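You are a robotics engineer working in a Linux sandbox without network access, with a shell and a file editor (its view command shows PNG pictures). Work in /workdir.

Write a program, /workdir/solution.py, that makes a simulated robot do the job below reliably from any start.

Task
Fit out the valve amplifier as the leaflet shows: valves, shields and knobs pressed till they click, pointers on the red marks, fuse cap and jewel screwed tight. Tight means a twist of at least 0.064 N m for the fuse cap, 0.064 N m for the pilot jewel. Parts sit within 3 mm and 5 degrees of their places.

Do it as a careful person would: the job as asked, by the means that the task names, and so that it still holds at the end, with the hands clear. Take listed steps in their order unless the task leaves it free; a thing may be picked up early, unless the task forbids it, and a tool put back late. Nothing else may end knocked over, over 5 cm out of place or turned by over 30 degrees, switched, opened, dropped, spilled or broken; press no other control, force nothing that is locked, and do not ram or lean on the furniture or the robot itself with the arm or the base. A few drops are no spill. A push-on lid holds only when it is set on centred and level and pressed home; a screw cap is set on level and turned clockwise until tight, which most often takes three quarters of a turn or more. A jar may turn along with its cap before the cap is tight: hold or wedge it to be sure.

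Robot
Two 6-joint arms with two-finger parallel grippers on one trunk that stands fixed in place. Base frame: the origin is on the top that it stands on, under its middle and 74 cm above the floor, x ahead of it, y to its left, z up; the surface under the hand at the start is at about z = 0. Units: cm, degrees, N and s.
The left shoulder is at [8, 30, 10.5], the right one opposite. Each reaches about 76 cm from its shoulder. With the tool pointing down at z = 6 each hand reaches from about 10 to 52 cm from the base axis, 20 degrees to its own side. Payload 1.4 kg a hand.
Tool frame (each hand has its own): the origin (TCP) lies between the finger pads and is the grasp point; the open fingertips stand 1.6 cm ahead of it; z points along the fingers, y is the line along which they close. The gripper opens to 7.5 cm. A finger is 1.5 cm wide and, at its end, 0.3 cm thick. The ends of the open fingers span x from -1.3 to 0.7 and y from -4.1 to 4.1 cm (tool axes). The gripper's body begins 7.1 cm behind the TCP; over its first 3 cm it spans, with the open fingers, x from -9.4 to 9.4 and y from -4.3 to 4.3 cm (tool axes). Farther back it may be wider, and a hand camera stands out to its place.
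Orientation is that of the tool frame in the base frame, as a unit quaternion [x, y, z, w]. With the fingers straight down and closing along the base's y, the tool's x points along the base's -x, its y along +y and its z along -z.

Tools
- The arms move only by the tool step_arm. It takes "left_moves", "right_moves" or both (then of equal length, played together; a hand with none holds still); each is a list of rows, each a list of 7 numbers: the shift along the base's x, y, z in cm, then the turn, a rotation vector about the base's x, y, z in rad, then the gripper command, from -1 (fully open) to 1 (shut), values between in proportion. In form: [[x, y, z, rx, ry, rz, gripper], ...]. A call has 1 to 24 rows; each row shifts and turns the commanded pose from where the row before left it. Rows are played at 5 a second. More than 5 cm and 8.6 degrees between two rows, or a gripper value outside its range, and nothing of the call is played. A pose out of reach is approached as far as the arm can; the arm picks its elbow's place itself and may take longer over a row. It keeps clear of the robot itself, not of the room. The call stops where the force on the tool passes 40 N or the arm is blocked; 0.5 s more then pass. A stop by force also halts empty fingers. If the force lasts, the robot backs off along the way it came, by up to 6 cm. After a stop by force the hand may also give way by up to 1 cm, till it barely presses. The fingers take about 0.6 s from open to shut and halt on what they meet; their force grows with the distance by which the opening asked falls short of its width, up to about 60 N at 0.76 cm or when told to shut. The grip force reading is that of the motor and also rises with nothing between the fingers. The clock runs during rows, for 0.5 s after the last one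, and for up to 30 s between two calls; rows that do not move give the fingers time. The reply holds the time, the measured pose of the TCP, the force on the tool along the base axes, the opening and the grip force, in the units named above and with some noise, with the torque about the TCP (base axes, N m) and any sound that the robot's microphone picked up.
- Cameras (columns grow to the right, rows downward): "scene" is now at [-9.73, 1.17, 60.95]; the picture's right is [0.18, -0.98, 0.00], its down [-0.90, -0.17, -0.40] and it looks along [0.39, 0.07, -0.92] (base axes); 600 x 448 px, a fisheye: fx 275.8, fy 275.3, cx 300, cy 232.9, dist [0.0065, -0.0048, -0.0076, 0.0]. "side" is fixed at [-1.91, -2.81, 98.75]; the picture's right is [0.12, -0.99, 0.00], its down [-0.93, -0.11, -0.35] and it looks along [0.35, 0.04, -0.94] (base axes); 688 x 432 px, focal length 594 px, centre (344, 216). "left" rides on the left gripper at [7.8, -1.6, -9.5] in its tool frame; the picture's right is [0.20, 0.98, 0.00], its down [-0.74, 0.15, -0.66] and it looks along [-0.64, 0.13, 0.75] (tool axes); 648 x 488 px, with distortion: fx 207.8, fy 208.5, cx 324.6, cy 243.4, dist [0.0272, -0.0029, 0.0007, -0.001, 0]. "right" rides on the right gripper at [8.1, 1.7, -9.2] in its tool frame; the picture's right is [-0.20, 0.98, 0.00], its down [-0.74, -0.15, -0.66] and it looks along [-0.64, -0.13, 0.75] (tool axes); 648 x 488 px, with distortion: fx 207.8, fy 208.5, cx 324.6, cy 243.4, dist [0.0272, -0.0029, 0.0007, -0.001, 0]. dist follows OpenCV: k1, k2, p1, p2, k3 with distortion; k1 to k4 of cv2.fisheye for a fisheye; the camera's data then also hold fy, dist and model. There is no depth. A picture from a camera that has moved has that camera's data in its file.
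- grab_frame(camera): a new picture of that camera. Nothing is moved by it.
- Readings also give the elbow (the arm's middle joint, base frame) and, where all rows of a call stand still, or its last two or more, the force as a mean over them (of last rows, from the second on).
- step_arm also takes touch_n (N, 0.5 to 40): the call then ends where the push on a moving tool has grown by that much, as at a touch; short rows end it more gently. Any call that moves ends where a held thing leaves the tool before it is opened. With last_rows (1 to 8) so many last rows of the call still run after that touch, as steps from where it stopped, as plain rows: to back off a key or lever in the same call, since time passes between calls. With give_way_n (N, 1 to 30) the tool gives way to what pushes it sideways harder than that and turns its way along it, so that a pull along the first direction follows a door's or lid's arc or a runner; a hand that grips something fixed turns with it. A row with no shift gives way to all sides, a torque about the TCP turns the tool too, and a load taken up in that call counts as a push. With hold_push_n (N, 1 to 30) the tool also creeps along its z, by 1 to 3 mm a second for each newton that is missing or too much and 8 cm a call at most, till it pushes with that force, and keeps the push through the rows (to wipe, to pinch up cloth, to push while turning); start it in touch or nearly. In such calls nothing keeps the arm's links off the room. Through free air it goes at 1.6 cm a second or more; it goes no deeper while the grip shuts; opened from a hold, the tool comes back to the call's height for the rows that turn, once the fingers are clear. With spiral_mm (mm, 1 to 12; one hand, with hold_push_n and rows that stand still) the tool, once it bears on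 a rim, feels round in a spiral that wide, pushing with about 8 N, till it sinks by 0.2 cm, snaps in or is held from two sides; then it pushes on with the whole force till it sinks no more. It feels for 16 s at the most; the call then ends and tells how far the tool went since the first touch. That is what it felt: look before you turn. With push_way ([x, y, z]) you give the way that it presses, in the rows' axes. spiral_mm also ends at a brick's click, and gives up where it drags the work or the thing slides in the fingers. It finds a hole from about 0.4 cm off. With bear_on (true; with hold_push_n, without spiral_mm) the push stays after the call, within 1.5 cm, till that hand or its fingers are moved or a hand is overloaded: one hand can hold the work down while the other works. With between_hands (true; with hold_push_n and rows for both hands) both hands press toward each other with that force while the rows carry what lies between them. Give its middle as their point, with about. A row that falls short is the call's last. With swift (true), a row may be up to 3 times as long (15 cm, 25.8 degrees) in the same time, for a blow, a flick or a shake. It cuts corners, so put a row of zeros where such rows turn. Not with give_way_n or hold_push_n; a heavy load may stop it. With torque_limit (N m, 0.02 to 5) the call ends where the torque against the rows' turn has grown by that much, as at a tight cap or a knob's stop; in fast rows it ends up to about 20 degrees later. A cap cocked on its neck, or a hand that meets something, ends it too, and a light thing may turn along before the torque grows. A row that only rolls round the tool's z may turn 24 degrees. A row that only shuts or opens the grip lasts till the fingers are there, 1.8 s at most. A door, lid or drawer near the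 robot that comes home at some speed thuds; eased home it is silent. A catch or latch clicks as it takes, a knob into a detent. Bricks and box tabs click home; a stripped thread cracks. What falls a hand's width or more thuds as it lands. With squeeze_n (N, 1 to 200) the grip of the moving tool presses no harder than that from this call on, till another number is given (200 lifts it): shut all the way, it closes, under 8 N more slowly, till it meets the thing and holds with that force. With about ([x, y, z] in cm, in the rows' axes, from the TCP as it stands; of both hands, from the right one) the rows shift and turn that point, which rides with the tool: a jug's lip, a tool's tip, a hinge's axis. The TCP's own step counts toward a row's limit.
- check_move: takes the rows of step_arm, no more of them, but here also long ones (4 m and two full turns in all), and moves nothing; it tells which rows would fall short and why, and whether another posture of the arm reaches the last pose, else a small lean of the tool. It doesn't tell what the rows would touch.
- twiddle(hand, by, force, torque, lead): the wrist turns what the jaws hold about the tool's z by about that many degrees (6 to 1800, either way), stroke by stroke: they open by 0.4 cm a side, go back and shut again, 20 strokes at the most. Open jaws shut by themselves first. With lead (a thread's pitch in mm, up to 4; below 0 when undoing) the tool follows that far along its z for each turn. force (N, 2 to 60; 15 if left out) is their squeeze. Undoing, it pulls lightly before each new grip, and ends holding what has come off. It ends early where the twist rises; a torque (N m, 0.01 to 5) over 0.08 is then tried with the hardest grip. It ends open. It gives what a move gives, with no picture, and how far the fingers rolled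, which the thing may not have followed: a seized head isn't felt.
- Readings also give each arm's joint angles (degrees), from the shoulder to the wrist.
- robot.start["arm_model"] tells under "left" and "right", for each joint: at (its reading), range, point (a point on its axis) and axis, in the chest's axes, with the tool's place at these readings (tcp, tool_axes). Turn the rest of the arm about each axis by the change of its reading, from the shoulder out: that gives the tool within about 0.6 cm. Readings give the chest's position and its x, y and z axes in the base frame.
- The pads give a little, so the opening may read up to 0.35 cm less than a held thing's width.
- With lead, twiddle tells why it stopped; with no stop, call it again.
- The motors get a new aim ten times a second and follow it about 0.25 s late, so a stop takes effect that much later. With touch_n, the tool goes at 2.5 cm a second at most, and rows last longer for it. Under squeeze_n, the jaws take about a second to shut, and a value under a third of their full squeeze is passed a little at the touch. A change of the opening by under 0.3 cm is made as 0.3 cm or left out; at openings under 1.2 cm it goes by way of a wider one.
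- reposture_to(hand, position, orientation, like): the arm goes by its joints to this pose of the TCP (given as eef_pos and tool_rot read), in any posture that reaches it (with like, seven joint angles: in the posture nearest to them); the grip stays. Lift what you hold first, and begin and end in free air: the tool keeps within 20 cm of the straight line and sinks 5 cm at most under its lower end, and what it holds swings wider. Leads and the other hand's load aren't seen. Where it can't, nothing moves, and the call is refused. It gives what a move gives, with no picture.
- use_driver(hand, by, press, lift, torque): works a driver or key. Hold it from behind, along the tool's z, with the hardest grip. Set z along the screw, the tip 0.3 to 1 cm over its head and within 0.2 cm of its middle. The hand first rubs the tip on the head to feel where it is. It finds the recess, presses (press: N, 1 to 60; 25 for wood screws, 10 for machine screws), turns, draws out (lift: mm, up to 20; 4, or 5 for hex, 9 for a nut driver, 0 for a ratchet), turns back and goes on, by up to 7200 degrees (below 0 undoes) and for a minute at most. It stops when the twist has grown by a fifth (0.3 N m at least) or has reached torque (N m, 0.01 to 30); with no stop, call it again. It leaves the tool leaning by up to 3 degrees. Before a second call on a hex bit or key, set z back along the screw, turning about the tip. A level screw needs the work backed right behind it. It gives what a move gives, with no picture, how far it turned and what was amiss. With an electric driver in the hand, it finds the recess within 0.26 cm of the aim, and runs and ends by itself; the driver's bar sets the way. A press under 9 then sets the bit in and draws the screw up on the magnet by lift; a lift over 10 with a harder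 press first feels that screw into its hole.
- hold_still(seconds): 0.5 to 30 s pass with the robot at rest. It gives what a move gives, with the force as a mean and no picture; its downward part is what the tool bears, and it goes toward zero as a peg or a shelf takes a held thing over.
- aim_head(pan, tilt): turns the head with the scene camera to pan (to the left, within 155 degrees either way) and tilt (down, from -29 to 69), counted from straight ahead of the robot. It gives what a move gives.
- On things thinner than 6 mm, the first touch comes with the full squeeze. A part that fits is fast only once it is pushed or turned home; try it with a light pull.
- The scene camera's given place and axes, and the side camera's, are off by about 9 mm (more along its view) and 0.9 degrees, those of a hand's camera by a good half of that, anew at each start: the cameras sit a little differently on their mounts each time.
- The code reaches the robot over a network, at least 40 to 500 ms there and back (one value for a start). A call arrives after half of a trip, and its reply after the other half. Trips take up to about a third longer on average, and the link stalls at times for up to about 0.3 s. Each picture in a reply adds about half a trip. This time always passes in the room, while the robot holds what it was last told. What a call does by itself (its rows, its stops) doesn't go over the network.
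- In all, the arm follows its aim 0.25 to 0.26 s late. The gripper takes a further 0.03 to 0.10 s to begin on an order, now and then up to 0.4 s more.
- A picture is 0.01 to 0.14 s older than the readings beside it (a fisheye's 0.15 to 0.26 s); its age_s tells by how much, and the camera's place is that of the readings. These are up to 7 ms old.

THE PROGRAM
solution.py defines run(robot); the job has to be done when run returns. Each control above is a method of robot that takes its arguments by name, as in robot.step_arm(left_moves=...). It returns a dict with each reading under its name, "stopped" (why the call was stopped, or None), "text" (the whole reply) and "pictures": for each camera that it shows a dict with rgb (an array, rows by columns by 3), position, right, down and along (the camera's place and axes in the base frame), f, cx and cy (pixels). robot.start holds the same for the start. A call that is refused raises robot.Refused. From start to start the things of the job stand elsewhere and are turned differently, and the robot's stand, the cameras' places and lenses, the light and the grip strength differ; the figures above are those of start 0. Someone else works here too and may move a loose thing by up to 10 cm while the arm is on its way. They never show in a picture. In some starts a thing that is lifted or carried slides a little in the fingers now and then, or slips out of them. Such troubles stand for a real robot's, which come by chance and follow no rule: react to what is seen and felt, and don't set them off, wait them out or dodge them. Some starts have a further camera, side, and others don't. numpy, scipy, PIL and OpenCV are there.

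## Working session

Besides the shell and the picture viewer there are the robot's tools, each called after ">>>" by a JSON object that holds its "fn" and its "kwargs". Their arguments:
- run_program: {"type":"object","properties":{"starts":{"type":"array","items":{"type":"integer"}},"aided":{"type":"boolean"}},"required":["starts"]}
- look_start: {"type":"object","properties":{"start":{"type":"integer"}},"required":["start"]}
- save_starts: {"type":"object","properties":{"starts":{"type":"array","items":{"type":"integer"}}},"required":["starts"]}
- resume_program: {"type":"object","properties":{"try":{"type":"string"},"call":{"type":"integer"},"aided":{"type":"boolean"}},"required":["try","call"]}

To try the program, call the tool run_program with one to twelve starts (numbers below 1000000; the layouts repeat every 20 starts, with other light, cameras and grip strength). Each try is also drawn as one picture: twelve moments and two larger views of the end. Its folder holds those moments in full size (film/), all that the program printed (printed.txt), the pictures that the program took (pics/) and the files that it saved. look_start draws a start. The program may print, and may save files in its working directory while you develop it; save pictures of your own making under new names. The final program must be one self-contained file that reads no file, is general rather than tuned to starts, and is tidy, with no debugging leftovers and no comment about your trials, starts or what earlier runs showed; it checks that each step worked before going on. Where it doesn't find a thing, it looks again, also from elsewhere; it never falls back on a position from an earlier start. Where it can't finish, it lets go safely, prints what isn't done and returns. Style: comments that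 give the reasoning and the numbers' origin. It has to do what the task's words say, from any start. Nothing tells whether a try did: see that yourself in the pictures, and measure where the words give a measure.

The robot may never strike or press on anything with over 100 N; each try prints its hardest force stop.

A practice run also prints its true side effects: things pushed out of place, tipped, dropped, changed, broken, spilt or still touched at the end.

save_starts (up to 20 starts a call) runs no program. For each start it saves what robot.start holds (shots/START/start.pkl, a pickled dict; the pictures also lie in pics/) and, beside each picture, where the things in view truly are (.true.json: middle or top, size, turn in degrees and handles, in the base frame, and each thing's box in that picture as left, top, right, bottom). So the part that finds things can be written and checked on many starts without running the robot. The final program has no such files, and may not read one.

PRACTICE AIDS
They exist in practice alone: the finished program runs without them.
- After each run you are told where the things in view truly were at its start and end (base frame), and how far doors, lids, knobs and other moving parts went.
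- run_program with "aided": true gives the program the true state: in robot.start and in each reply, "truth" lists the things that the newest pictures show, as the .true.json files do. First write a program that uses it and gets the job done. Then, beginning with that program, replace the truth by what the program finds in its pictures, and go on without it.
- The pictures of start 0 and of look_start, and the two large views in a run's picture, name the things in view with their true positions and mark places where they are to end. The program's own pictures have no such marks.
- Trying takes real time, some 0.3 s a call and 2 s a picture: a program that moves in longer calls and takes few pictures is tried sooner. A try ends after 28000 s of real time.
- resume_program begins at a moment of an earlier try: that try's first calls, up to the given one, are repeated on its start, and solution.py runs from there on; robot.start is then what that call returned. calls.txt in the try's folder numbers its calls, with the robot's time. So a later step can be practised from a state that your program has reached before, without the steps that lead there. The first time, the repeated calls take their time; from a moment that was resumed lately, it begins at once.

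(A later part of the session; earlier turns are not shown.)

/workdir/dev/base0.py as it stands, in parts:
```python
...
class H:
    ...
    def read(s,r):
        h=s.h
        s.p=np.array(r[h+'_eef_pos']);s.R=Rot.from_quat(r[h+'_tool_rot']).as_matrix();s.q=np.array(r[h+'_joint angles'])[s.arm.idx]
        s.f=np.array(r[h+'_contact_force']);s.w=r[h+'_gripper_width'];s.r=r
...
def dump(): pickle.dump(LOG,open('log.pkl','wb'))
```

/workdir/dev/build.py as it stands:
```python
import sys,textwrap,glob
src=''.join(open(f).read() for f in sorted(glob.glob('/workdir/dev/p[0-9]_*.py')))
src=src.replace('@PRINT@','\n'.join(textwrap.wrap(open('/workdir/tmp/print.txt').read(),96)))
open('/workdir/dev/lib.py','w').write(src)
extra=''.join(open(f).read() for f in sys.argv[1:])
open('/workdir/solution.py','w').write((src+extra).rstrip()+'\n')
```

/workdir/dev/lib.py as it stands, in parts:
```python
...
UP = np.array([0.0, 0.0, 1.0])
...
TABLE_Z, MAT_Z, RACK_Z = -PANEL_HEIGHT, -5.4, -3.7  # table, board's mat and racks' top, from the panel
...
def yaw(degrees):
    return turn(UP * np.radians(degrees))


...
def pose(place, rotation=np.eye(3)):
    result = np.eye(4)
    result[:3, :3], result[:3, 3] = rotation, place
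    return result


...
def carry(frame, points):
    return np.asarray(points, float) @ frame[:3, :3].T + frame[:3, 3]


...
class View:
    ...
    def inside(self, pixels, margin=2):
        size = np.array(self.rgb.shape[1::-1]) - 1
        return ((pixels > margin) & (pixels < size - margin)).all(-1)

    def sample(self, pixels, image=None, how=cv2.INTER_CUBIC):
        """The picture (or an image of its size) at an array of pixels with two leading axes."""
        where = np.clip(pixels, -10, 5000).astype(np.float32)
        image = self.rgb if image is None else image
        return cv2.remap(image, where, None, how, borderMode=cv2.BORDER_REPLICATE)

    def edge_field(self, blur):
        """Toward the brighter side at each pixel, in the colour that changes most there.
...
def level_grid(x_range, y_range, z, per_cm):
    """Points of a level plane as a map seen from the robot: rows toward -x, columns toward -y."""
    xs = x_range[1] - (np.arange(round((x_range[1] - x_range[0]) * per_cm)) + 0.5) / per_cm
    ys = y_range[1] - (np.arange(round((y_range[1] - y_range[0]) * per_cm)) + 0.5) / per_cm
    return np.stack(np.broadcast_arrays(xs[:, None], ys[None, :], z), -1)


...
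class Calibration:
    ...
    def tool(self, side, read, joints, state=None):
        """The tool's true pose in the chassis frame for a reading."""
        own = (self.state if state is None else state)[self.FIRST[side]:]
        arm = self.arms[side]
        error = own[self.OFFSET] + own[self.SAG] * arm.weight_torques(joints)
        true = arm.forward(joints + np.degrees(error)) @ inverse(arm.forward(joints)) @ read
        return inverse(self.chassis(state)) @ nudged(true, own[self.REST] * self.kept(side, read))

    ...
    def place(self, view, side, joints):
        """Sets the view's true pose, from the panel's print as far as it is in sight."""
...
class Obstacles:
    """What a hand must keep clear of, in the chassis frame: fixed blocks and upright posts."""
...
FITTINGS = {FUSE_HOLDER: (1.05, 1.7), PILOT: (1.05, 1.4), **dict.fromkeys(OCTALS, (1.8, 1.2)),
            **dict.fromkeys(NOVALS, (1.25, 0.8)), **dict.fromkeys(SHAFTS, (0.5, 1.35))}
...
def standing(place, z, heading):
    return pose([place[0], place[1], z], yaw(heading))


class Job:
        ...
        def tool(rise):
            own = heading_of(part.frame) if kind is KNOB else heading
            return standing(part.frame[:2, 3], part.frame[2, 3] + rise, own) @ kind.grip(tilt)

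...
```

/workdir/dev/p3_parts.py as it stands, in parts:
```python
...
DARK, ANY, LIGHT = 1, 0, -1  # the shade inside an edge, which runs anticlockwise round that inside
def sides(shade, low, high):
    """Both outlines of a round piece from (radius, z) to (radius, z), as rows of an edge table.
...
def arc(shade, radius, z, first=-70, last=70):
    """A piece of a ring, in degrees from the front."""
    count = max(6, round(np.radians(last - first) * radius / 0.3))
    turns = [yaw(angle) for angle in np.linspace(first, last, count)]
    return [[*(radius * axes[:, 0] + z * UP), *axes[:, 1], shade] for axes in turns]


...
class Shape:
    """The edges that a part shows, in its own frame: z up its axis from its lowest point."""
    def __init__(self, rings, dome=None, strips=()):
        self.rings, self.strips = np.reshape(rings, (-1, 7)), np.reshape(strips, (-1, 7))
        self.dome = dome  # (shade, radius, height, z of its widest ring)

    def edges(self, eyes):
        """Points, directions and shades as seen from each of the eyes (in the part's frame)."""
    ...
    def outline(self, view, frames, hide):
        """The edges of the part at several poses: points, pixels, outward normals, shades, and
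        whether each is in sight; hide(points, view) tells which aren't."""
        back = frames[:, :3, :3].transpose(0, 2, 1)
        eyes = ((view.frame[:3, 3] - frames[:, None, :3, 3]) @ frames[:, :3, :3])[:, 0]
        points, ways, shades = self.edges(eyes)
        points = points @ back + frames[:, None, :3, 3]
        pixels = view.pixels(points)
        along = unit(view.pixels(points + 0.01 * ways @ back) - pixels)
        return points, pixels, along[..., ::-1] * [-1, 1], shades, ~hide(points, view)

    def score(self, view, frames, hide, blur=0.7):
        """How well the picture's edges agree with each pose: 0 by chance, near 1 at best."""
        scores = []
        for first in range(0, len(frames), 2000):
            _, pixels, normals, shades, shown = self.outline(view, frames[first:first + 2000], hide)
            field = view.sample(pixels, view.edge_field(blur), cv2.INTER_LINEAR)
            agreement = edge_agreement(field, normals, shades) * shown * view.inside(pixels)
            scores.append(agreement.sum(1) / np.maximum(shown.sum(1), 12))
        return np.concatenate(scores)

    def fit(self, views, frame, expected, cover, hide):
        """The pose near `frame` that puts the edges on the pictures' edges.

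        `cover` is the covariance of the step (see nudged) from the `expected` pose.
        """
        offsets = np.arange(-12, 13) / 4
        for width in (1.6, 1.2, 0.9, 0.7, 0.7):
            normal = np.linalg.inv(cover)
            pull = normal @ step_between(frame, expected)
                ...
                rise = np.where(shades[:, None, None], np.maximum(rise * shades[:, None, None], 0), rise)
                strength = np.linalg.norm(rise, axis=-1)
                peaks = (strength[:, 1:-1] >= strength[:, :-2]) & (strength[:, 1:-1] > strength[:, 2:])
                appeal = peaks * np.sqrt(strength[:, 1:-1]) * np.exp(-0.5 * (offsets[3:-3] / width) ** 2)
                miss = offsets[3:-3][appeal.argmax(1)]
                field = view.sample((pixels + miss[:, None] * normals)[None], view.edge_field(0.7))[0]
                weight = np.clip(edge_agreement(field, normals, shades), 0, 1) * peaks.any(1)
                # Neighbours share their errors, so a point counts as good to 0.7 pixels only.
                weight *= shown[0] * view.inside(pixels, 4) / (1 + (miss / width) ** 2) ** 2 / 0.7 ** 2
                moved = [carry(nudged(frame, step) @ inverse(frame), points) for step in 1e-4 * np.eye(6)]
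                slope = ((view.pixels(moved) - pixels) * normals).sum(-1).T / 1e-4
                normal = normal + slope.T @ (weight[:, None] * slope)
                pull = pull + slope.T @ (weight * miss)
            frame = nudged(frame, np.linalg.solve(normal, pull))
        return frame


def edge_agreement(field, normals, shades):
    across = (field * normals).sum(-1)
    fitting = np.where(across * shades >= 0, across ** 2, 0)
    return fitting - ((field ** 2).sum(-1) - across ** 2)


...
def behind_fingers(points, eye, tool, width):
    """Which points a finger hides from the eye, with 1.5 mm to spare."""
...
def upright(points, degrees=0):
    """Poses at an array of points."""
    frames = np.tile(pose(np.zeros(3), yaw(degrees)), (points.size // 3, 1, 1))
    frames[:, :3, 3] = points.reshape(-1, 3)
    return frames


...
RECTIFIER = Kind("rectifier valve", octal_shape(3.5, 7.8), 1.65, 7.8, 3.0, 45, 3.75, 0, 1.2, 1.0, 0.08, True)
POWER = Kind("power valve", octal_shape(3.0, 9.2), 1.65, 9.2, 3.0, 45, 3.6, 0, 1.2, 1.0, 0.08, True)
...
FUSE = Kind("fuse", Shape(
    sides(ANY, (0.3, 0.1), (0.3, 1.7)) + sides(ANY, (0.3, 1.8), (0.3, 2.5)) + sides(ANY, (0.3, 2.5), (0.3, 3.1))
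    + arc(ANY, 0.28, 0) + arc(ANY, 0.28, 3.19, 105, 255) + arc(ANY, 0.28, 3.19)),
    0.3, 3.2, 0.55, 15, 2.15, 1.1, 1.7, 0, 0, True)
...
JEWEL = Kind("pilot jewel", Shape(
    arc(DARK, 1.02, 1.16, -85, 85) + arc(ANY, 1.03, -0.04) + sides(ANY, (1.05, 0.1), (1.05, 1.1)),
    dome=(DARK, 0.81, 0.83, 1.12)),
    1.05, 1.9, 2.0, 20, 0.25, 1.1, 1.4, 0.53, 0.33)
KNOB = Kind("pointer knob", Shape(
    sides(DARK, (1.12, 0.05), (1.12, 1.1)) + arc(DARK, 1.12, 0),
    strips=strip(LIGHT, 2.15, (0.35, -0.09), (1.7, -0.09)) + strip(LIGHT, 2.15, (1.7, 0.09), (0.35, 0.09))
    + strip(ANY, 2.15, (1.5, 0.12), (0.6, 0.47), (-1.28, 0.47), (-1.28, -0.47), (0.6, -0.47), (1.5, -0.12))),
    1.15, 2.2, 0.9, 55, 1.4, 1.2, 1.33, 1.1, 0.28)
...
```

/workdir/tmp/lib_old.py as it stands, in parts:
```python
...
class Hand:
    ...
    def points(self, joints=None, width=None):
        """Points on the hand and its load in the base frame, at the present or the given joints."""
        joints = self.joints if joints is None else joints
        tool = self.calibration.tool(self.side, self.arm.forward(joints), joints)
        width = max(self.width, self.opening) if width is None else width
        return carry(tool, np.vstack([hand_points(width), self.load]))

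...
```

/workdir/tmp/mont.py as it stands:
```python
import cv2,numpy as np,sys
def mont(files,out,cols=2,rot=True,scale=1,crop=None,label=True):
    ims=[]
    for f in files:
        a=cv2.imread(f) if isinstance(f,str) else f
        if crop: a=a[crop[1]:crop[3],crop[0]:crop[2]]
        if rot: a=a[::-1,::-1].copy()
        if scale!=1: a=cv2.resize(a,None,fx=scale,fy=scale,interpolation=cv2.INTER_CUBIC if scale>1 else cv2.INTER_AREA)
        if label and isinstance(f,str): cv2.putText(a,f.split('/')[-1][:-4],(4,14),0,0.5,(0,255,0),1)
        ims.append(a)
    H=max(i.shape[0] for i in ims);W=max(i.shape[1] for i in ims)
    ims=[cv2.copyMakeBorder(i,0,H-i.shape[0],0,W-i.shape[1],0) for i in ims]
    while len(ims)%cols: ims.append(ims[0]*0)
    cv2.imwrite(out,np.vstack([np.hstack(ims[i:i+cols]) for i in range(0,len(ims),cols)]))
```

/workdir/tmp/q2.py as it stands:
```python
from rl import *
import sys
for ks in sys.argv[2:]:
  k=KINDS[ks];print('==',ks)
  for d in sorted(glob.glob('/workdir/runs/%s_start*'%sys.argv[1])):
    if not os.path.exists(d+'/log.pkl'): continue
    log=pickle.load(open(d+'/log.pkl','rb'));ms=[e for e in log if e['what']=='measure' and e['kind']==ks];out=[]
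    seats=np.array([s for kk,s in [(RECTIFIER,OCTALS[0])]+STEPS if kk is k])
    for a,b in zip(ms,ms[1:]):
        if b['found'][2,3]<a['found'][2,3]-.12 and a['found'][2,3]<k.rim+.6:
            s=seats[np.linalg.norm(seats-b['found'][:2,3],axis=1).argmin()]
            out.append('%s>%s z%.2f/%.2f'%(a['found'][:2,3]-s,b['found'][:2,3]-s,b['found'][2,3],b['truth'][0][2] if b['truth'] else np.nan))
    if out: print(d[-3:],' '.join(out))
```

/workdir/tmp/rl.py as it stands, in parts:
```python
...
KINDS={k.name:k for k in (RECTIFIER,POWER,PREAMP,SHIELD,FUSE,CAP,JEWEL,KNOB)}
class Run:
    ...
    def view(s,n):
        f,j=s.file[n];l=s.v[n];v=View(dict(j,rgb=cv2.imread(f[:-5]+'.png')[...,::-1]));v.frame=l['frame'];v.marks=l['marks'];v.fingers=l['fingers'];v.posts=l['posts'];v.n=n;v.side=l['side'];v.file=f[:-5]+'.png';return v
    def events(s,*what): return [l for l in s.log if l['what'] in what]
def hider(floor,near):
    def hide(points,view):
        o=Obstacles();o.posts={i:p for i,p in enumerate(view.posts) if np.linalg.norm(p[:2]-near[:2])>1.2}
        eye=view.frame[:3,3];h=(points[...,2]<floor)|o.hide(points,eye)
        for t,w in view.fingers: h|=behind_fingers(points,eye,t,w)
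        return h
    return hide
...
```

View /workdir/tmp/a.png

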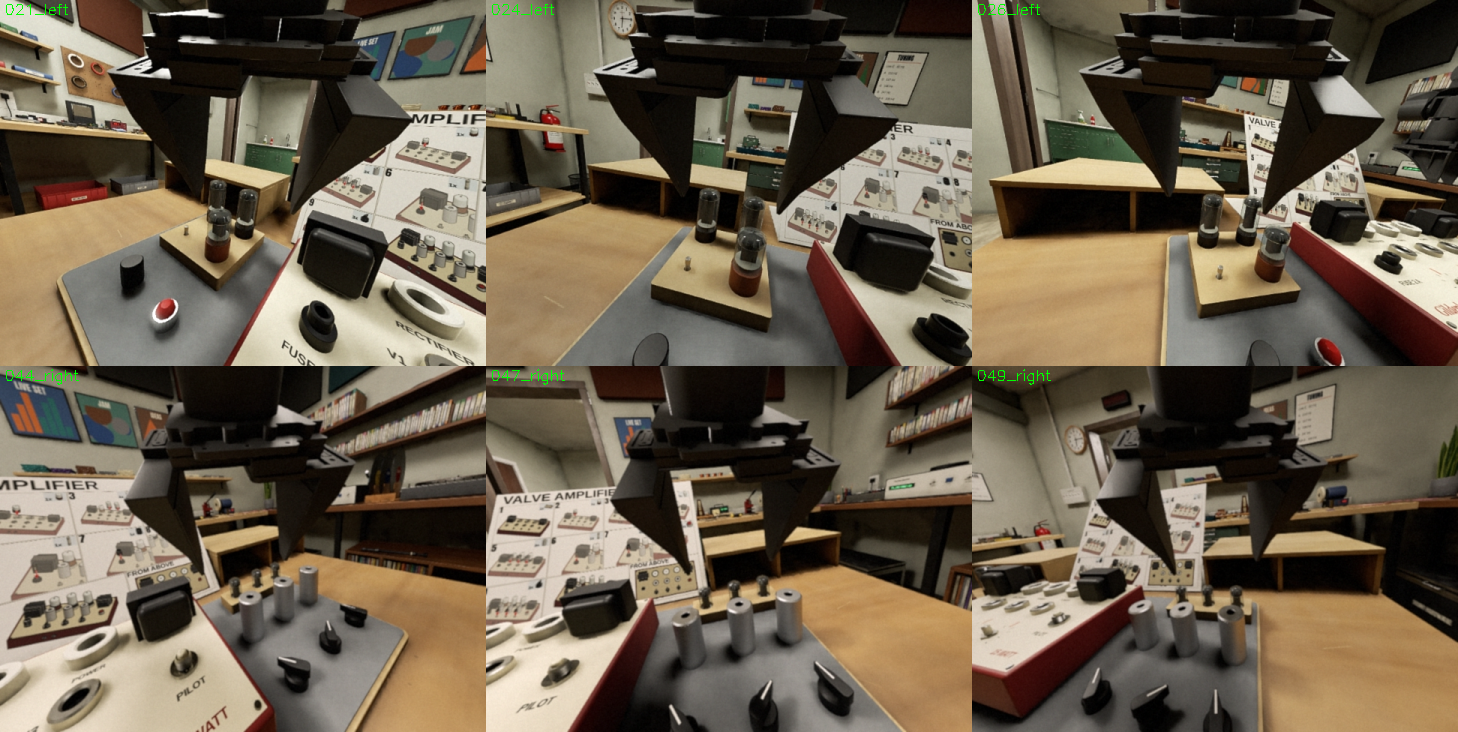

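```bash
cd /workdir; python3 - <<'E'
s=open('dev/p3_parts.py').read()
a=s.index('    def score(self');b=s.index('    def fit(self')
s=s[:a]+'''    def evidence(self, view, frames, hide, blur):
        """For each pose: how many of its edge points the picture bears out, and how many it shows."""
        sums = []
        for first in range(0, len(frames), 2000):
            _, pixels, normals, shades, shown = self.outline(view, frames[first:first + 2000], hide)
            field = view.sample(pixels, view.edge_field(blur), cv2.INTER_LINEAR)
            sums.append([(edge_agreement(field, normals, shades) * shown).sum(1), shown.sum(1)])
        return np.hstack(sums)

    def score(self, views, frames, hide, blur=0.7):
        """How well the pictures' edges agree with each pose: 0 by chance, near 1 at best."""
        agreed, shown = sum(self.evidence(view, frames, hide, blur) for view in views)
        return agreed / np.maximum(shown, 0.4 * self.size * len(views))

'''+s[b:]
s=s.replace('''        self.dome = dome  # (shade, radius, height, z of its widest ring)
''','''        self.dome = dome  # (shade, radius, height, z of its widest ring)
        self.size = len(self.rings) + len(self.strips) + 12 * bool(dome)
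''')
s=s.replace('''shades, ~hide(points, view)''','''shades, view.inside(pixels, 4) & ~hide(points, view)''')
s=s.replace('weight *= shown[0] * view.inside(pixels, 4) / (1','weight *= shown[0] / (1')
open('dev/p3_parts.py','w').write(s)
E
python3 dev/build.py; cat > tmp/sv.py <<'E'
from rl import *
import time
def hiding(floor):
    o=Obstacles()
    def hide(points,view):
        eye=view.frame[:3,3];h=(points[...,2]<floor)|o.hide(points,eye)
        for t,w in view.fingers[:1]: h|=behind_fingers(points,eye,t,w)
        return h
    return hide
LEVEL={RECTIFIER:-4.82,POWER:-4.82}
def candidates(views,kind,xr,yr,z,count,hide):
    grid=level_grid(xr,yr,z,4);frames=upright(grid);shape=Shape(kind.shape.rings,kind.shape.dome)
    agreed=shown=0
    for v in views:
        a,s=shape.evidence(v,frames,hide,1.0).reshape(2,*grid.shape[:2]);agreed+=cv2.dilate(a,np.ones((3,3)));shown+=s
    m=agreed/np.maximum(shown,.5*shape.size*len(views));out=[]
    for _ in range(count):
        i=np.unravel_index(m.argmax(),m.shape);out.append((m[i],grid[i]));m[np.linalg.norm(grid-grid[i],axis=-1)<1.5]=-1
    return out
def refine(views,kind,place,hide):
    turns=np.arange(0,360,8) if kind is KNOB else [0]
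    grid=level_grid(place[0]+np.array([-.5,.5]),place[1]+np.array([-.5,.5]),place[2],8)
    frames=np.vstack([upright(grid,a) for a in turns])
    ev=np.array([kind.shape.evidence(v,frames,hide,.7).reshape(2,len(turns),-1) for v in views])
    best=ev[:,0].argmax(-1);ag=ev[:,0].max(-1);k=ag.sum(0).argmax()
    w=np.maximum(ag[:,k],.01);p=(grid.reshape(-1,3)[best[:,k]]*w[:,None]).sum(0)/w.sum()
    return ag[:,k].sum()/max(ev[:,1,k].mean(-1).sum(),.5*kind.shape.size*len(views)),standing(p,p[2],turns[k])
if __name__=='__main__':
  res=[]
  for d in sys.argv[1:]:
    r=Run(d)
    for e in r.events('survey')[:2]:
        views=[r.view(n) for n in e['views']];sign=1 if views[0].side=='left' else -1;t0=time.time()
        for kind in KINDS.values():
            hide=hiding(RACK_Z if kind.racked else -9)
            for s,p in candidates(views,kind,(-11,14),sorted((17*sign,39*sign)),LEVEL.get(kind,MAT_Z),6,hide):
                s2,f=refine(views,kind,p,hide);t=min(e['truth'],key=lambda t:np.linalg.norm(t[1][:2]-f[:2,3]))
                res.append((d,sign,kind.name,s,s2,f,t,np.linalg.norm(t[1][:2]-f[:2,3])))
        print(d,sign,'%.0fs'%(time.time()-t0),end='; ',flush=True)
  pickle.dump(res,open('/workdir/tmp/sv_%s.pkl'%sys.argv[1],'wb'))
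E
cat > tmp/sv2.py <<'E'
import pickle,glob,numpy as np
np.set_printoptions(precision=2,suppress=True,linewidth=220)
R=sum((pickle.load(open(f,'rb')) for f in glob.glob('/workdir/tmp/sv_*.pkl')),[])
for k in dict.fromkeys(r[2] for r in R):
    T=[r for r in R if r[2]==k and r[6][0]==k and r[7]<1];Fo=[r for r in R if r[2]==k and r[6][0]!=k and r[7]<1.6];F=[r for r in R if r[2]==k and (r[7]>=1.6 or r[6][0]==k and r[7]>=1)]
    print(k,'true n',len(T),'map',np.percentile([r[3] for r in T],[0,10,50]),'fine',np.percentile([r[4] for r in T],[0,10,50]),'err',np.percentile([r[7] for r in T],[50,100]),'yawerr',max(abs((np.degrees(np.arctan2(r[5][1,0],r[5][0,0]))-r[6][2]+180)%360-180) for r in T) if 'knob' in k else '')
    for n,G in(('other',Fo),('false',F)):
        print('     ',n,[('%.2f'%r[4],r[0][9:],r[6][0][:7] if n=='other' else tuple(r[5][:2,3].round().astype(int).tolist())) for r in sorted(G,key=lambda r:-r[4])[:4]])
E
cd tmp; rm -f sv_*.pkl; python3 sv.py 010_start{0,1,2,3,5} & python3 sv.py 010_start{6,7,11,16}; wait; echo; python3 sv2.py
```

```text
010_start0 1 5s; 010_start6 1 5s; 010_start0 -1 5s; 010_start6 -1 5s; 010_start1 1 5s; 010_start7 1 5s; 010_start1 -1 5s; 010_start7 -1 5s; 010_start2 1 5s; 010_start11 1 6s; 010_start2 -1 5s; 010_start11 -1 5s; 010_start3 1 5s; 010_start16 1 5s; 010_start3 -1 5s; 010_start16 -1 5s; 010_start5 1 5s; 010_start5 -1 5s; 
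rectifier valve true n 10 map [0.31 0.64 0.7 ] fine [0.35 0.66 0.71] err [0.08 0.73] yawerr 
      other [('0.43', '5', 'power v'), ('0.43', '2', 'power v'), ('0.42', '6', 'power v'), ('0.41', '11', 'power v')]
      false [('0.33', '7', (13, 29)), ('0.32', '6', (1, 25)), ('0.31', '5', (14, 32)), ('0.29', '16', (14, 29))]
power valve true n 21 map [0.22 0.3  0.59] fine [0.28 0.33 0.62] err [0.13 0.98] yawerr 
      other [('0.50', '6', 'rectifi'), ('0.50', '0', 'rectifi'), ('0.50', '1', 'rectifi'), ('0.49', '5', 'rectifi')]
      false [('0.35', '2', (9, 31)), ('0.34', '7', (9, 28)), ('0.33', '5', (10, 31)), ('0.33', '3', (9, 25))]
preamp valve true n 28 map [0.33 0.45 0.55] fine [0.4  0.48 0.58] err [0.42 0.9 ] yawerr 
      other [('0.40', '2', 'valve s'), ('0.39', '7', 'valve s'), ('0.39', '3', 'valve s'), ('0.38', '1', 'valve s')]
      false [('0.42', '7', (-7, -24)), ('0.40', '2', (8, -24)), ('0.40', '0', (-7, -25)), ('0.34', '11', (-7, 26))]
valve shield true n 28 map [0.32 0.5  0.61] fine [0.36 0.54 0.63] err [0.38 0.75] yawerr 
      other [('0.37', '0', 'rectifi'), ('0.34', '5', 'rectifi'), ('0.34', '2', 'rectifi'), ('0.33', '3', 'rectifi')]
      false [('0.33', '11', (2, -35)), ('0.32', '0', (3, -31)), ('0.31', '7', (3, -31)), ('0.31', '7', (14, 29))]
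fuse true n 9 map [0.46 0.47 0.52] fine [0.52 0.54 0.58] err [0.08 0.21] yawerr 
      other [('0.58', '3', 'preamp '), ('0.56', '7', 'preamp '), ('0.56', '2', 'preamp '), ('0.55', '1', 'preamp ')]
      false [('0.51', '2', (8, 22)), ('0.46', '3', (8, 22)), ('0.44', '1', (2, -32)), ('0.43', '6', (2, -32))]
fuse cap true n 9 map [0.68 0.71 0.77] fine [0.75 0.76 0.81] err [0.06 0.11] yawerr 
      other [('0.47', '2', 'preamp '), ('0.45', '7', 'pointer'), ('0.45', '3', 'pointer'), ('0.41', '1', 'pointer')]
      false [('0.44', '7', (-6, 29)), ('0.41', '5', (-6, 29)), ('0.41', '1', (-6, 29)), ('0.41', '16', (-6, 29))]
pilot jewel true n 9 map [0.34 0.35 0.39] fine [0.35 0.43 0.47] err [0.13 0.66] yawerr 
      other [('0.48', '3', 'pointer'), ('0.48', '0', 'pointer'), ('0.47', '5', 'fuse ca'), ('0.47', '16', 'pointer')]
      false [('0.39', '16', (0, -26)), ('0.38', '7', (0, -26)), ('0.38', '16', (0, -20)), ('0.37', '6', (0, -26))]
pointer knob true n 27 map [0.73 0.74 0.79] fine [0.49 0.53 0.74] err [0.29 0.57] yawerr 7.0
      other [('0.31', '7', 'fuse ca'), ('0.30', '7', 'valve s'), ('0.30', '0', 'rectifi'), ('0.30', '2', 'pilot j')]
      false [('0.41', '0', (10, 24)), ('0.41', '0', (10, 32)), ('0.39', '1', (-5, 18)), ('0.38', '16', (10, 31))]
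```

```bash
cd /workdir; python3 - <<'E'
s=open('dev/p3_parts.py').read()
s=s.replace('''sides(ANY, (0.3, 2.5), (0.3, 3.1))
    + arc(ANY, 0.28, 0) + arc(ANY, 0.28, 3.19, 105, 255)''','''sides(DARK, (0.3, 2.5), (0.3, 3.1))
    + arc(ANY, 0.28, 0) + arc(DARK, 0.28, 3.19, 105, 255)''')
open('dev/p3_parts.py','w').write(s)
E
python3 dev/build.py; cat > tmp/ms.py <<'E'
from rl import *
SL=np.array(list(itertools.product(np.arange(-.9,.91,.1),np.arange(-2,.81,.1),np.radians(np.arange(-15,16,3)))))
res=[]
for d in sys.argv[1:]:
    r=Run(d)
    for e in r.events('grasped','measure'):
        kind=KINDS[e['kind']];side,tool,held,w=[h for h in e['hands'] if h[2] is not None][0]
        if e['what']=='grasped':
            held0=held@pose({KNOB:[-.25,0,.22],JEWEL:[.33,0,-.3]}.get(kind,[0,0,0]));i=0;continue
        i+=1
        if not e['truth'] or i>5: continue
        views=[r.view(n) for n in e['views']];expected=tool@held0;p,a,t=e['truth'];p=p+(yaw(a)[:,0]*.2 if kind is KNOB else 0)
        seat=min(FITTINGS,key=lambda s:np.linalg.norm(p[:2]-s));low=p[2]<kind.rim-.1
        hide=hider(FITTINGS[seat][1]*(kind.radius<FITTINGS[seat][0])*low,np.array(seat))
        pads=carry(tool,[0,0,kind.ahead]);across=tool[:3,1]
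        slopes=np.array([[*expected[:3,0],0,0,0],[*expected[:3,2],0,0,0],[*np.cross(across,expected[:3,3]-pads),*across]])
        st=SL@slopes;frames=np.tile(np.eye(4),(len(SL),1,1));frames[:,:3,:3]=Rotation.from_rotvec(st[:,3:]).as_matrix()@expected[:3,:3];frames[:,:3,3]=expected[:3,3]+st[:,:3]
        ev=np.array([kind.shape.evidence(v,frames,hide,.8) for v in views],np.float32)
        true=p+UP*kind.length/2;cen=frames[:,:3,3]+frames[:,:3,2]*kind.length/2
        err=np.linalg.norm(cen-true,axis=1);tilt=np.degrees(np.arccos(np.clip(frames[:,2,2],-1,1)))
        res.append(dict(d=d,kind=kind.name,n=e['views'][1],i=i,low=low,ev=ev,err=err.astype(np.float16),dt=(tilt-t).astype(np.float16),t=t,size=kind.shape.size))
pickle.dump((SL,res),open('/workdir/tmp/ms_%s.pkl'%sys.argv[1],'wb'))
E
cat > tmp/ms2.py <<'E'
import pickle,glob,numpy as np
np.set_printoptions(precision=2,suppress=True,linewidth=220)
R=[]
for f in glob.glob('/workdir/tmp/ms_*.pkl'): SL,r=pickle.load(open(f,'rb'));R+=r
def pooled(r): e=r['ev'].sum(0);return e[0]/np.maximum(e[1],.8*r['size'])
def meanv(r): e=r['ev'];return (e[:,0]/np.maximum(e[:,1],12)).mean(0)
for name,sc in(('pooled',pooled),('mean',meanv)):
  for pf,pz,pt,acc in((.05,.05,.003,0),(.1,.05,.01,0),(.1,.05,.02,0),(.1,.05,.01,.5),(.1,.05,.005,.5)):
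    pen=pf*np.abs(SL[:,0])+pz*np.abs(SL[:,1])+pt*np.abs(np.degrees(SL[:,2]));bad=[]
    for r in R:
        s=sc(r) if r['i']==1 else (1-acc)*sc(r)+acc*s;j=(s-pen).argmax()
        if r['err'][j]>.25 or abs(r['dt'][j])>4.5: bad.append('%s:%s:%d%s e%.2f dt%.0f'%(r['d'][9:],r['kind'].split()[-1],r['n'],'L'*int(r['low']),r['err'][j],r['dt'][j]))
    print(name,pf,pz,pt,acc,len(bad),'of',len(R),bad[:9])
for k in dict.fromkeys(r['kind'] for r in R):
    for low in(0,1):
        s=[pooled(r)[r['err']<.2].max() for r in R if r['kind']==k and r['low']==low and (r['err']<.2).any()];f=[pooled(r)[r['err']>.8].max() for r in R if r['kind']==k and r['low']==low]
        if s: print(k,'low'*low,'true',np.percentile(s,[0,10,50]),'false',np.percentile(f,[50,100]),end=' | ')
    print()
E
cd tmp; rm -f ms_*.pkl sv_*.pkl; python3 ms.py 010_start{0,1,2,5} & python3 ms.py 010_start{3,6,7,11,16}; wait; python3 ms2.py
```

```text
pooled 0.05 0.05 0.003 0 35 of 279 ['3:valve:229 e0.39 dt4', '3:fuse:384L e0.30 dt8', '3:cap:401 e0.09 dt9', '3:cap:406 e0.17 dt-6', '3:cap:411 e0.32 dt-4', '3:cap:414L e1.14 dt-1', '6:fuse:64L e0.50 dt8', '6:cap:93L e1.05 dt3', '7:fuse:65L e0.25 dt6']
pooled 0.1 0.05 0.01 0 25 of 279 ['3:cap:411 e0.32 dt-4', '3:cap:414L e1.14 dt-1', '6:fuse:64L e0.45 dt2', '6:cap:93L e1.05 dt3', '7:fuse:65L e0.25 dt6', '7:cap:155L e1.01 dt4', '7:knob:545 e0.50 dt-1', '7:knob:550 e0.48 dt-0', '7:knob:555 e0.47 dt1']
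pooled 0.1 0.05 0.02 0 25 of 279 ['3:cap:411 e0.30 dt-1', '3:cap:414L e1.14 dt-1', '6:fuse:64L e0.54 dt-1', '6:cap:93L e1.04 dt0', '7:fuse:65L e0.25 dt6', '7:cap:155L e1.01 dt4', '7:knob:545 e0.50 dt-1', '7:knob:550 e0.48 dt-0', '7:knob:555 e0.46 dt0']
pooled 0.1 0.05 0.01 0.5 15 of 279 ['3:valve:229 e0.29 dt-0', '3:cap:411 e0.30 dt-1', '3:cap:414L e0.35 dt-4', '7:fuse:65L e0.18 dt9', '7:fuse:69 e0.13 dt5', '7:knob:545 e0.50 dt-1', '7:knob:550 e0.48 dt-2', '7:knob:555 e0.47 dt1', '7:knob:558L e0.41 dt0']
pooled 0.1 0.05 0.005 0.5 15 of 279 ['3:valve:229 e0.27 dt1', '3:cap:414L e0.35 dt-4', '7:fuse:65L e0.18 dt9', '7:fuse:69 e0.13 dt5', '7:cap:143 e0.07 dt5', '7:knob:545 e0.54 dt5', '7:knob:550 e0.49 dt0', '7:knob:555 e0.47 dt1', '7:knob:558L e0.41 dt0']
mean 0.05 0.05 0.003 0 32 of 279 ['3:valve:229 e0.39 dt4', '3:fuse:384L e0.30 dt8', '3:cap:401 e0.09 dt9', '3:cap:406 e0.17 dt-6', '3:cap:411 e0.32 dt-4', '3:cap:414L e1.15 dt2', '6:fuse:64L e1.81 dt-1', '6:cap:93L e1.05 dt3', '6:knob:302 e0.08 dt6']
mean 0.1 0.05 0.01 0 26 of 279 ['3:cap:411 e0.32 dt-4', '3:cap:414L e1.14 dt-1', '6:fuse:64L e1.81 dt-1', '6:cap:93L e1.04 dt0', '6:knob:412L e0.14 dt6', '7:fuse:65L e0.25 dt6', '7:cap:143 e0.34 dt-0', '7:cap:155L e1.01 dt4', '7:knob:545 e0.50 dt-1']
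mean 0.1 0.05 0.02 0 25 of 279 ['3:cap:411 e0.30 dt-1', '3:cap:414L e1.14 dt-1', '6:fuse:64L e1.81 dt-1', '6:cap:93L e1.04 dt0', '7:fuse:65L e0.25 dt6', '7:cap:143 e0.34 dt-0', '7:cap:155L e1.01 dt4', '7:knob:545 e0.50 dt-1', '7:knob:550 e0.48 dt-0']
mean 0.1 0.05 0.01 0.5 13 of 279 ['3:cap:411 e0.30 dt-1', '7:fuse:65L e0.31 dt6', '7:cap:143 e0.34 dt-0', '7:knob:545 e0.50 dt-1', '7:knob:550 e0.48 dt-2', '7:knob:555 e0.47 dt1', '7:knob:558L e0.41 dt0', '11:jewel:240 e0.03 dt5', '11:jewel:243L e0.09 dt6']
mean 0.1 0.05 0.005 0.5 14 of 279 ['3:cap:411 e0.20 dt-5', '3:cap:414L e0.35 dt-4', '6:knob:302 e0.08 dt6', '7:fuse:65L e0.31 dt6', '7:cap:143 e0.07 dt5', '7:knob:545 e0.54 dt5', '7:knob:550 e0.49 dt0', '7:knob:555 e0.47 dt1', '7:knob:558L e0.41 dt0']
rectifier valve  true [0.54 0.54 0.56] false [0.34 0.39] | rectifier valve low true [0.5  0.5  0.51] false [0.37 0.37] | 
power valve  true [0.43 0.45 0.5 ] false [0.3  0.37] | power valve low true [0.42 0.42 0.42] false [0.43 0.43] | 
preamp valve  true [0.37 0.38 0.42] false [0.3  0.38] | preamp valve low true [0.38 0.39 0.44] false [0.35 0.36] | 
valve shield  true [0.62 0.66 0.71] false [0.39 0.49] | valve shield low true [0.56 0.58 0.65] false [0.41 0.42] | 
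fuse  true [0.43 0.46 0.54] false [0.35 0.51] | fuse low true [-0.01  0.03  0.12] false [0.24 0.34] | 
fuse cap  true [0.31 0.34 0.47] false [0.32 0.43] | fuse cap low true [0.29 0.31 0.39] false [0.54 0.6 ] | 
pilot jewel  true [0.41 0.45 0.49] false [0.24 0.35] | pilot jewel low true [0.44 0.49 0.52] false [0.27 0.34] | 
pointer knob  true [0.34 0.4  0.45] false [0.22 0.36] | pointer knob low true [0.16 0.33 0.44] false [0.26 0.35] | 
```

```bash
cd /workdir; cat > tmp/ms3.py <<'E'
import pickle,glob,numpy as np
np.set_printoptions(precision=2,suppress=True,linewidth=220)
R=[]
for f in glob.glob('/workdir/tmp/ms_*.pkl'): SL,r=pickle.load(open(f,'rb'));R+=r
def pooled(r): e=r['ev'].sum(0);return e[0]/np.maximum(e[1],.8*r['size'])
def meanv(r): e=r['ev'];return (e[:,0]/np.maximum(e[:,1],12)).mean(0)
def mean4(r): e=r['ev'];return (e[:,0]/np.maximum(e[:,1],.4*r['size'])).mean(0)
sw=np.abs(np.degrees(SL[:,2]))
for name,sc in(('pooled',pooled),('mean',meanv),('mean4',mean4)):
  for jump,pt,q in((.08,.008,.2),(.12,.008,.2),(.12,.008,.4),(.08,.015,.2),(.16,.008,.2)):
    bad=[];E=[]
    for r in R:
        if r['low']: continue
        if r['i']==1: b=-q*(SL[:,0]**2+SL[:,1]**2)-.003*sw**2;j=b.argmax()
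        b=np.maximum(b-b.max(),-jump-pt*np.abs(np.degrees(SL[:,2]-SL[j,2])))+sc(r);j=b.argmax();E.append(r['err'][j])
        if r['err'][j]>.25 or abs(r['dt'][j])>4.5: bad.append('%s:%s:%d e%.2f dt%.0f'%(r['d'][9:],r['kind'].split()[-1],r['n'],r['err'][j],r['dt'][j]))
    print(name,jump,pt,q,len(bad),'%.3f'%np.mean(np.float32(E)),bad[:8])
E
python3 tmp/ms3.py; grep -A12 "== pointer knob (-5.3, 0" runs/010_start7/out.txt | grep -v settle | cut -c1-180 | head -3;  grep -E "(grasped|measure|sight) 5[2-5]" runs/010_start7/out.txt | cut -c1-180
```

```text
pooled 0.08 0.008 0.2 9 0.099 ['3:valve:229 e0.27 dt1', '3:valve:233 e0.26 dt1', '3:valve:236 e0.42 dt7', '3:cap:411 e0.32 dt-4', '7:knob:545 e0.50 dt-1', '7:knob:550 e0.49 dt0', '7:knob:555 e0.48 dt4', '11:jewel:240 e0.03 dt5']
pooled 0.12 0.008 0.2 6 0.096 ['3:cap:411 e0.32 dt-4', '7:knob:545 e0.50 dt-1', '7:knob:550 e0.49 dt0', '7:knob:555 e0.48 dt4', '11:jewel:240 e0.03 dt5', '2:cap:76 e0.27 dt0']
pooled 0.12 0.008 0.4 9 0.100 ['3:valve:229 e0.27 dt1', '3:valve:233 e0.26 dt1', '3:valve:236 e0.42 dt7', '7:knob:545 e0.50 dt-1', '7:knob:550 e0.49 dt0', '7:knob:555 e0.48 dt4', '11:jewel:240 e0.03 dt5', '2:cap:76 e0.27 dt0']
pooled 0.08 0.015 0.2 6 0.096 ['3:cap:411 e0.32 dt-4', '7:knob:545 e0.50 dt-1', '7:knob:550 e0.48 dt-2', '7:knob:555 e0.47 dt1', '11:jewel:240 e0.03 dt5', '2:cap:76 e0.27 dt0']
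pooled 0.16 0.008 0.2 6 0.097 ['3:cap:411 e0.32 dt-4', '7:knob:545 e0.50 dt-1', '7:knob:550 e0.49 dt0', '7:knob:555 e0.48 dt4', '11:jewel:240 e0.03 dt5', '2:cap:76 e0.27 dt0']
mean 0.08 0.008 0.2 8 0.099 ['3:cap:406 e0.36 dt-3', '3:cap:411 e0.32 dt-4', '7:cap:143 e0.27 dt-0', '7:knob:545 e0.50 dt-1', '7:knob:550 e0.49 dt0', '7:knob:555 e0.48 dt4', '11:jewel:240 e0.03 dt5', '2:cap:76 e0.27 dt0']
mean 0.12 0.008 0.2 8 0.099 ['3:cap:406 e0.36 dt-3', '3:cap:411 e0.32 dt-4', '7:cap:143 e0.27 dt-0', '7:knob:545 e0.50 dt-1', '7:knob:550 e0.49 dt0', '7:knob:555 e0.48 dt4', '11:jewel:240 e0.03 dt5', '2:cap:76 e0.27 dt0']
mean 0.12 0.008 0.4 5 0.098 ['7:knob:545 e0.50 dt-1', '7:knob:550 e0.49 dt0', '7:knob:555 e0.48 dt4', '11:jewel:240 e0.03 dt5', '2:cap:76 e0.27 dt0']
mean 0.08 0.015 0.2 8 0.099 ['3:cap:406 e0.36 dt-3', '3:cap:411 e0.32 dt-4', '7:cap:143 e0.27 dt-0', '7:knob:545 e0.50 dt-1', '7:knob:550 e0.48 dt-2', '7:knob:555 e0.47 dt1', '11:jewel:240 e0.03 dt5', '2:cap:76 e0.27 dt0']
mean 0.16 0.008 0.2 8 0.099 ['3:cap:406 e0.36 dt-3', '3:cap:411 e0.32 dt-4', '7:cap:143 e0.27 dt-0', '7:knob:545 e0.50 dt-1', '7:knob:550 e0.49 dt0', '7:knob:555 e0.48 dt4', '11:jewel:240 e0.03 dt5', '2:cap:76 e0.27 dt0']
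mean4 0.08 0.008 0.2 8 0.098 ['3:cap:406 e0.36 dt-3', '3:cap:411 e0.32 dt-4', '7:cap:143 e0.27 dt-0', '7:knob:545 e0.50 dt-1', '7:knob:550 e0.49 dt0', '7:knob:555 e0.48 dt4', '11:jewel:240 e0.03 dt5', '2:cap:76 e0.27 dt0']
mean4 0.12 0.008 0.2 8 0.098 ['3:cap:406 e0.36 dt-3', '3:cap:411 e0.32 dt-4', '7:cap:143 e0.27 dt-0', '7:knob:545 e0.50 dt-1', '7:knob:550 e0.49 dt0', '7:knob:555 e0.48 dt4', '11:jewel:240 e0.03 dt5', '2:cap:76 e0.27 dt0']
mean4 0.12 0.008 0.4 5 0.097 ['7:knob:545 e0.50 dt-1', '7:knob:550 e0.49 dt0', '7:knob:555 e0.48 dt4', '11:jewel:240 e0.03 dt5', '2:cap:76 e0.27 dt0']
mean4 0.08 0.015 0.2 8 0.098 ['3:cap:406 e0.36 dt-3', '3:cap:411 e0.32 dt-4', '7:cap:143 e0.27 dt-0', '7:knob:545 e0.50 dt-1', '7:knob:550 e0.48 dt-2', '7:knob:555 e0.47 dt1', '11:jewel:240 e0.03 dt5', '2:cap:76 e0.27 dt0']
mean4 0.16 0.008 0.2 8 0.099 ['3:cap:406 e0.36 dt-3', '3:cap:411 e0.32 dt-4', '7:cap:143 e0.27 dt-0', '7:knob:545 e0.50 dt-1', '7:knob:550 e0.49 dt0', '7:knob:555 e0.48 dt4', '11:jewel:240 e0.03 dt5', '2:cap:76 e0.27 dt0']
 1036 == pointer knob (-5.3, 0.0) call 567
 1036  plan right 25 [ -5.86 -27.19  -5.42]
 1046    sight 570 marks [0] score [0.74] at [ -5.38 -27.8   -5.61] moved [ 0.48 -0.61 -0.19] tilt 0.0 yaw -50.5 | err [ 0.48 -0.61 -0.19] tilt 0 yaw -50.1
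  110    measure 52 marks [40, 46] score [0.78 0.35] at [-1.97 12.13  3.1 ] moved [ 0.24 -0.12 -0.15] tilt 8.7 yaw -38.0 | err [ 0.13 -0.11 -0.08] tilt 1 yaw -49.1
  956    sight 523 marks [26] score [0.57] at [ -5.95 -21.36  -5.4 ] moved [-0.02 -0.03 -0.01] tilt 0.0 yaw 35.6 | err [-0.11 -0.14  0.02] tilt 0 yaw 34.9
  960    grasped 526 marks [27] score [0.21] at [ -6.08 -21.2   -5.43] moved [-0.13  0.16 -0.02] tilt 0.1 yaw 35.5 | err [-0.13 -0.08 -0.01] tilt 0 yaw 34.9
  983    sight 535 marks [16] score [0.55] at [-6.51 -9.49  0.07] moved [-0.01  0.01  0.07] tilt 0.0 yaw 88.9 | err [ 0.02 -0.27  0.09] tilt 0 yaw 87.9
  987    sight 537 marks [9] score [0.37] at [ -6.71 -10.12   0.25] moved [-0.2  -0.64  0.18] tilt 0.0 yaw 84.1 | err [-0.17 -0.91  0.27] tilt 0 yaw 87.9
  991    grasped 540 marks [7] score [0.32] at [ -6.84 -10.15   0.23] moved [-0.13 -0.02 -0.02] tilt 0.2 yaw 84.4 | err [-0.07 -0.92  0.25] tilt 0 yaw 82.9
 1002    measure 545 marks [32, 38] score [0.63 0.47] at [-4.27  5.6   2.69] moved [ 0.86 -0.01 -0.23] tilt 1.7 yaw 0.8 | err [-0.09  0.02  0.01] tilt 1 yaw -0.1
 1011    measure 550 marks [23, 36] score [0.72 0.37] at [-4.09  5.44  1.47] moved [0.18 0.   0.02] tilt 1.9 yaw -0.7 | err [ 0.19 -0.05 -0.01] tilt 3 yaw -2.1
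 1020    measure 555 marks [24, 35] score [0.69 0.46] at [-5.29  5.71  1.5 ] moved [ 0.01 -0.01 -0.02] tilt 0.8 yaw 0.1 | err [ 0.2  -0.04  0.02] tilt 1 yaw -1.1
 1024    measure 558 marks [20, 33] score [0.63 0.31] at [-5.27  5.79  0.54] moved [ 0.01  0.01 -0.01] tilt 1.4 yaw -0.0 | err [ 0.23 -0.06 -0.04] tilt 1 yaw -1.1
```

```bash
cd /workdir
cat > tmp/q3.py <<'E'
from rl import *
for d in sorted(glob.glob('/workdir/runs/010_start*')):
    if not os.path.exists(d+'/log.pkl'): continue
    log=pickle.load(open(d+'/log.pkl','rb'));seen=[]
    for l in log:
        if l['what']=='view' and l['truth']:
            for k,p,a,t in l['truth']:
                if p[2]<-4 and abs(p[1])>16 and not any(s[0]==k and np.linalg.norm(s[1]-p)<.7 for s in seen):
                    if l['clock']>80: print(d[-7:],'new',k,p,round(a),t,'at',l['n'],l['clock'],l['side'],[f[0][:3,3] for f in l['fingers']])
                    seen.append((k,p))
    if d.endswith('start2'):
        print([(l['n'],int(l['clock'])) for l in log if l['what']=='view' and any(k=='valve shield' and np.linalg.norm(p[:2]-[1.5,-21.5])<1 for k,p,a,t in l['truth'])][-4:])
        print([(k,p) for k,p in seen if k=='valve shield'])
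E
python3 tmp/q3.py; grep -h "snap'\]$" runs/010_start*/out.txt | grep press | awk '{print $3}' | tr '\n' ' '; grep -E "==|press.*snap" runs/010_start1/out.txt | awk '{printf "%s %s ", $3,($2=="press"?"N;":"")}'
```

```text
_start2 new valve shield [  4.58 -18.58  -5.44] 2 0 at 220 365.1 right [array([ -2.26, -12.86,   6.1 ]), array([-1.47, 25.94,  8.85])]
[(211, 348), (212, 348), (215, 353), (216, 353)]
[('valve shield', array([  1.49, -21.49,  -5.44])), ('valve shield', array([  1.52, -27.69,  -5.44])), ('valve shield', array([  1.44, -33.89,  -5.44])), ('valve shield', array([  4.58, -18.58,  -5.44]))]
26 20 17 23 23 23 14 17 17 26 14 14 20 23 26 23 8 17 20 32 17 29 26 17 23 23 23 17 14 17 26 17 11 17 14 29 32 20 17 17 rectifier  23 N; power  23 N; power  23 N; preamp  14 N; preamp  17 N; preamp  17 N; valve  26 N; valve  14 N; valve  14 N; fuse  fuse  pilot  pointer  20 N; pointer  23 N; pointer  26 N; 
```

```bash
cd /workdir; python3 tmp/q2.py 010 "rectifier valve" "power valve" | cut -c1-150; grep -h stroke runs/010_start{6,7,11,16}/out.txt | awk '{printf "%s%s ", $3, ($0~/torque grew/?"T":"")} END{print ""}'; grep -h -E "^ +[0-9]+ +check" runs/010_start*/out.txt | sed 's/.*score \[\([^]]*\)\].*/\1/' | awk '{printf "%.2f ", ($1+$2)/2}'; cat tmp/plan.py
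```

```text
== rectifier valve
rt1 [0.07 0.04]>[0.05 0.03] z0.99/0.98
rt3 [-0.    0.03]>[0.02 0.04] z1.03/0.98
== power valve
rt1 [ 0.13 -0.18]>[-0.06  0.04] z1.36/1.38 [-0.06  0.04]>[-0.01  0.03] z1.01/1.08 [0.02 0.06]>[0.02 0.01] z1.02/1.08
rt3 [0.04 0.04]>[-0.01  0.03] z1.01/1.08 [ 0.06 -0.08]>[0.02 0.04] z0.98/1.08
0 1 2 3 4 5 6 7 8 9 10 11 12T 13T 14T 0 1 2 3 4 5 6 7 8 9T 10T 11T 0 1 2 3 4 5 6 7 8 9 10 11 12 13 14 15 16 0 1 2 3 4 5 6 7 8 9 10 11 12 13 14 15 16 0 1 2 3 4 5 6 7 8 9 10 11 12 13 14 0 1 2 3 4 5 6 7 8 9 10 11 12 13 14 0 1 2 3 4 5 6 7 8 9 10 11 12 13 14 0 1 2 3 4 5 6 7 8 9 10 11 12 13 14 
0.36 0.28 0.65 0.65 0.59 0.64 0.67 0.66 0.53 0.41 0.51 0.64 0.62 0.60 0.53 0.76 0.55 0.59 0.69 0.70 0.51 0.61 0.30 0.66 0.66 0.67 0.50 0.70 0.49 0.65 0.64 0.63 0.53 0.70 0.37 0.62 0.59 0.60 0.70 0.68 0.62 0.60 0.52 0.56 0.58 0.57 0.64 0.46 0.60 0.47 0.51 0.57 0.59 0.65 0.68 0.42 0.47 0.55 0.35 0.65 0.64 0.64 0.70 0.64 0.62 0.59 import sys,pickle,json,time;sys.path.insert(0,'dev')
from lib import *
np.set_printoptions(precision=1,suppress=True,linewidth=200)
NOM=[(RECTIFIER,2,24.5,-4.82,0),(POWER,8.5,24.5,-4.82,0),(POWER,8.5,31,-4.82,0)]+[(PREAMP,9,-23.5-5*k,-5.4,0) for k in range(3)]+[(SHIELD,1.5,-21.5-6.2*k,-5.4,0) for k in range(3)]+[(FUSE,2,31,-5.4,0),(CAP,-5.7,30,-5.4,0),(JEWEL,-5.7,23.5,-5.4,0)]+[(KNOB,-5.8,y,-5.4,a) for y,a in((-21.3,35),(-27.4,-50),(-33.6,15))]
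def make(s):
    class R: start=pickle.load(open(f'shots/{s}/start.pkl','rb'))
    J=Job(R);t=json.load(open(f'shots/{s}/pics/000_side.true.json'))['things'][0];J.calibration.set_chassis(*t['centre'][:2],t['yaw']+90,.5)
    for k,x,y,z,a in NOM: p=Part(k,standing((x,y),z,a));J.loose.append(p);J.mark(p,k,p.frame)
    return J
if __name__=='__main__':
  for s in map(int,sys.argv[1:]):
    J=make(s);print('start',s)
    for (kind,seat),p in zip(STEPS,list(J.loose)):
        t0=time.time();r=J.plan(p,seat)
        if r: h,t=r;print('  %-16s %-5s %2d'%(kind.name,h.side,t),np.array(J.heading_to_take(h,p,t)),np.array(J.heading_to_set(h,kind,inverse(kind.grip(t)),seat)),'%.1fs'%(time.time()-t0))
        else: print('  ',kind.name,'NONE')
        J.forget(p);J.mark(seat,kind,standing(seat,kind.home,0));J.spots+=[p.frame[:3,3]]*(not kind.racked)
```

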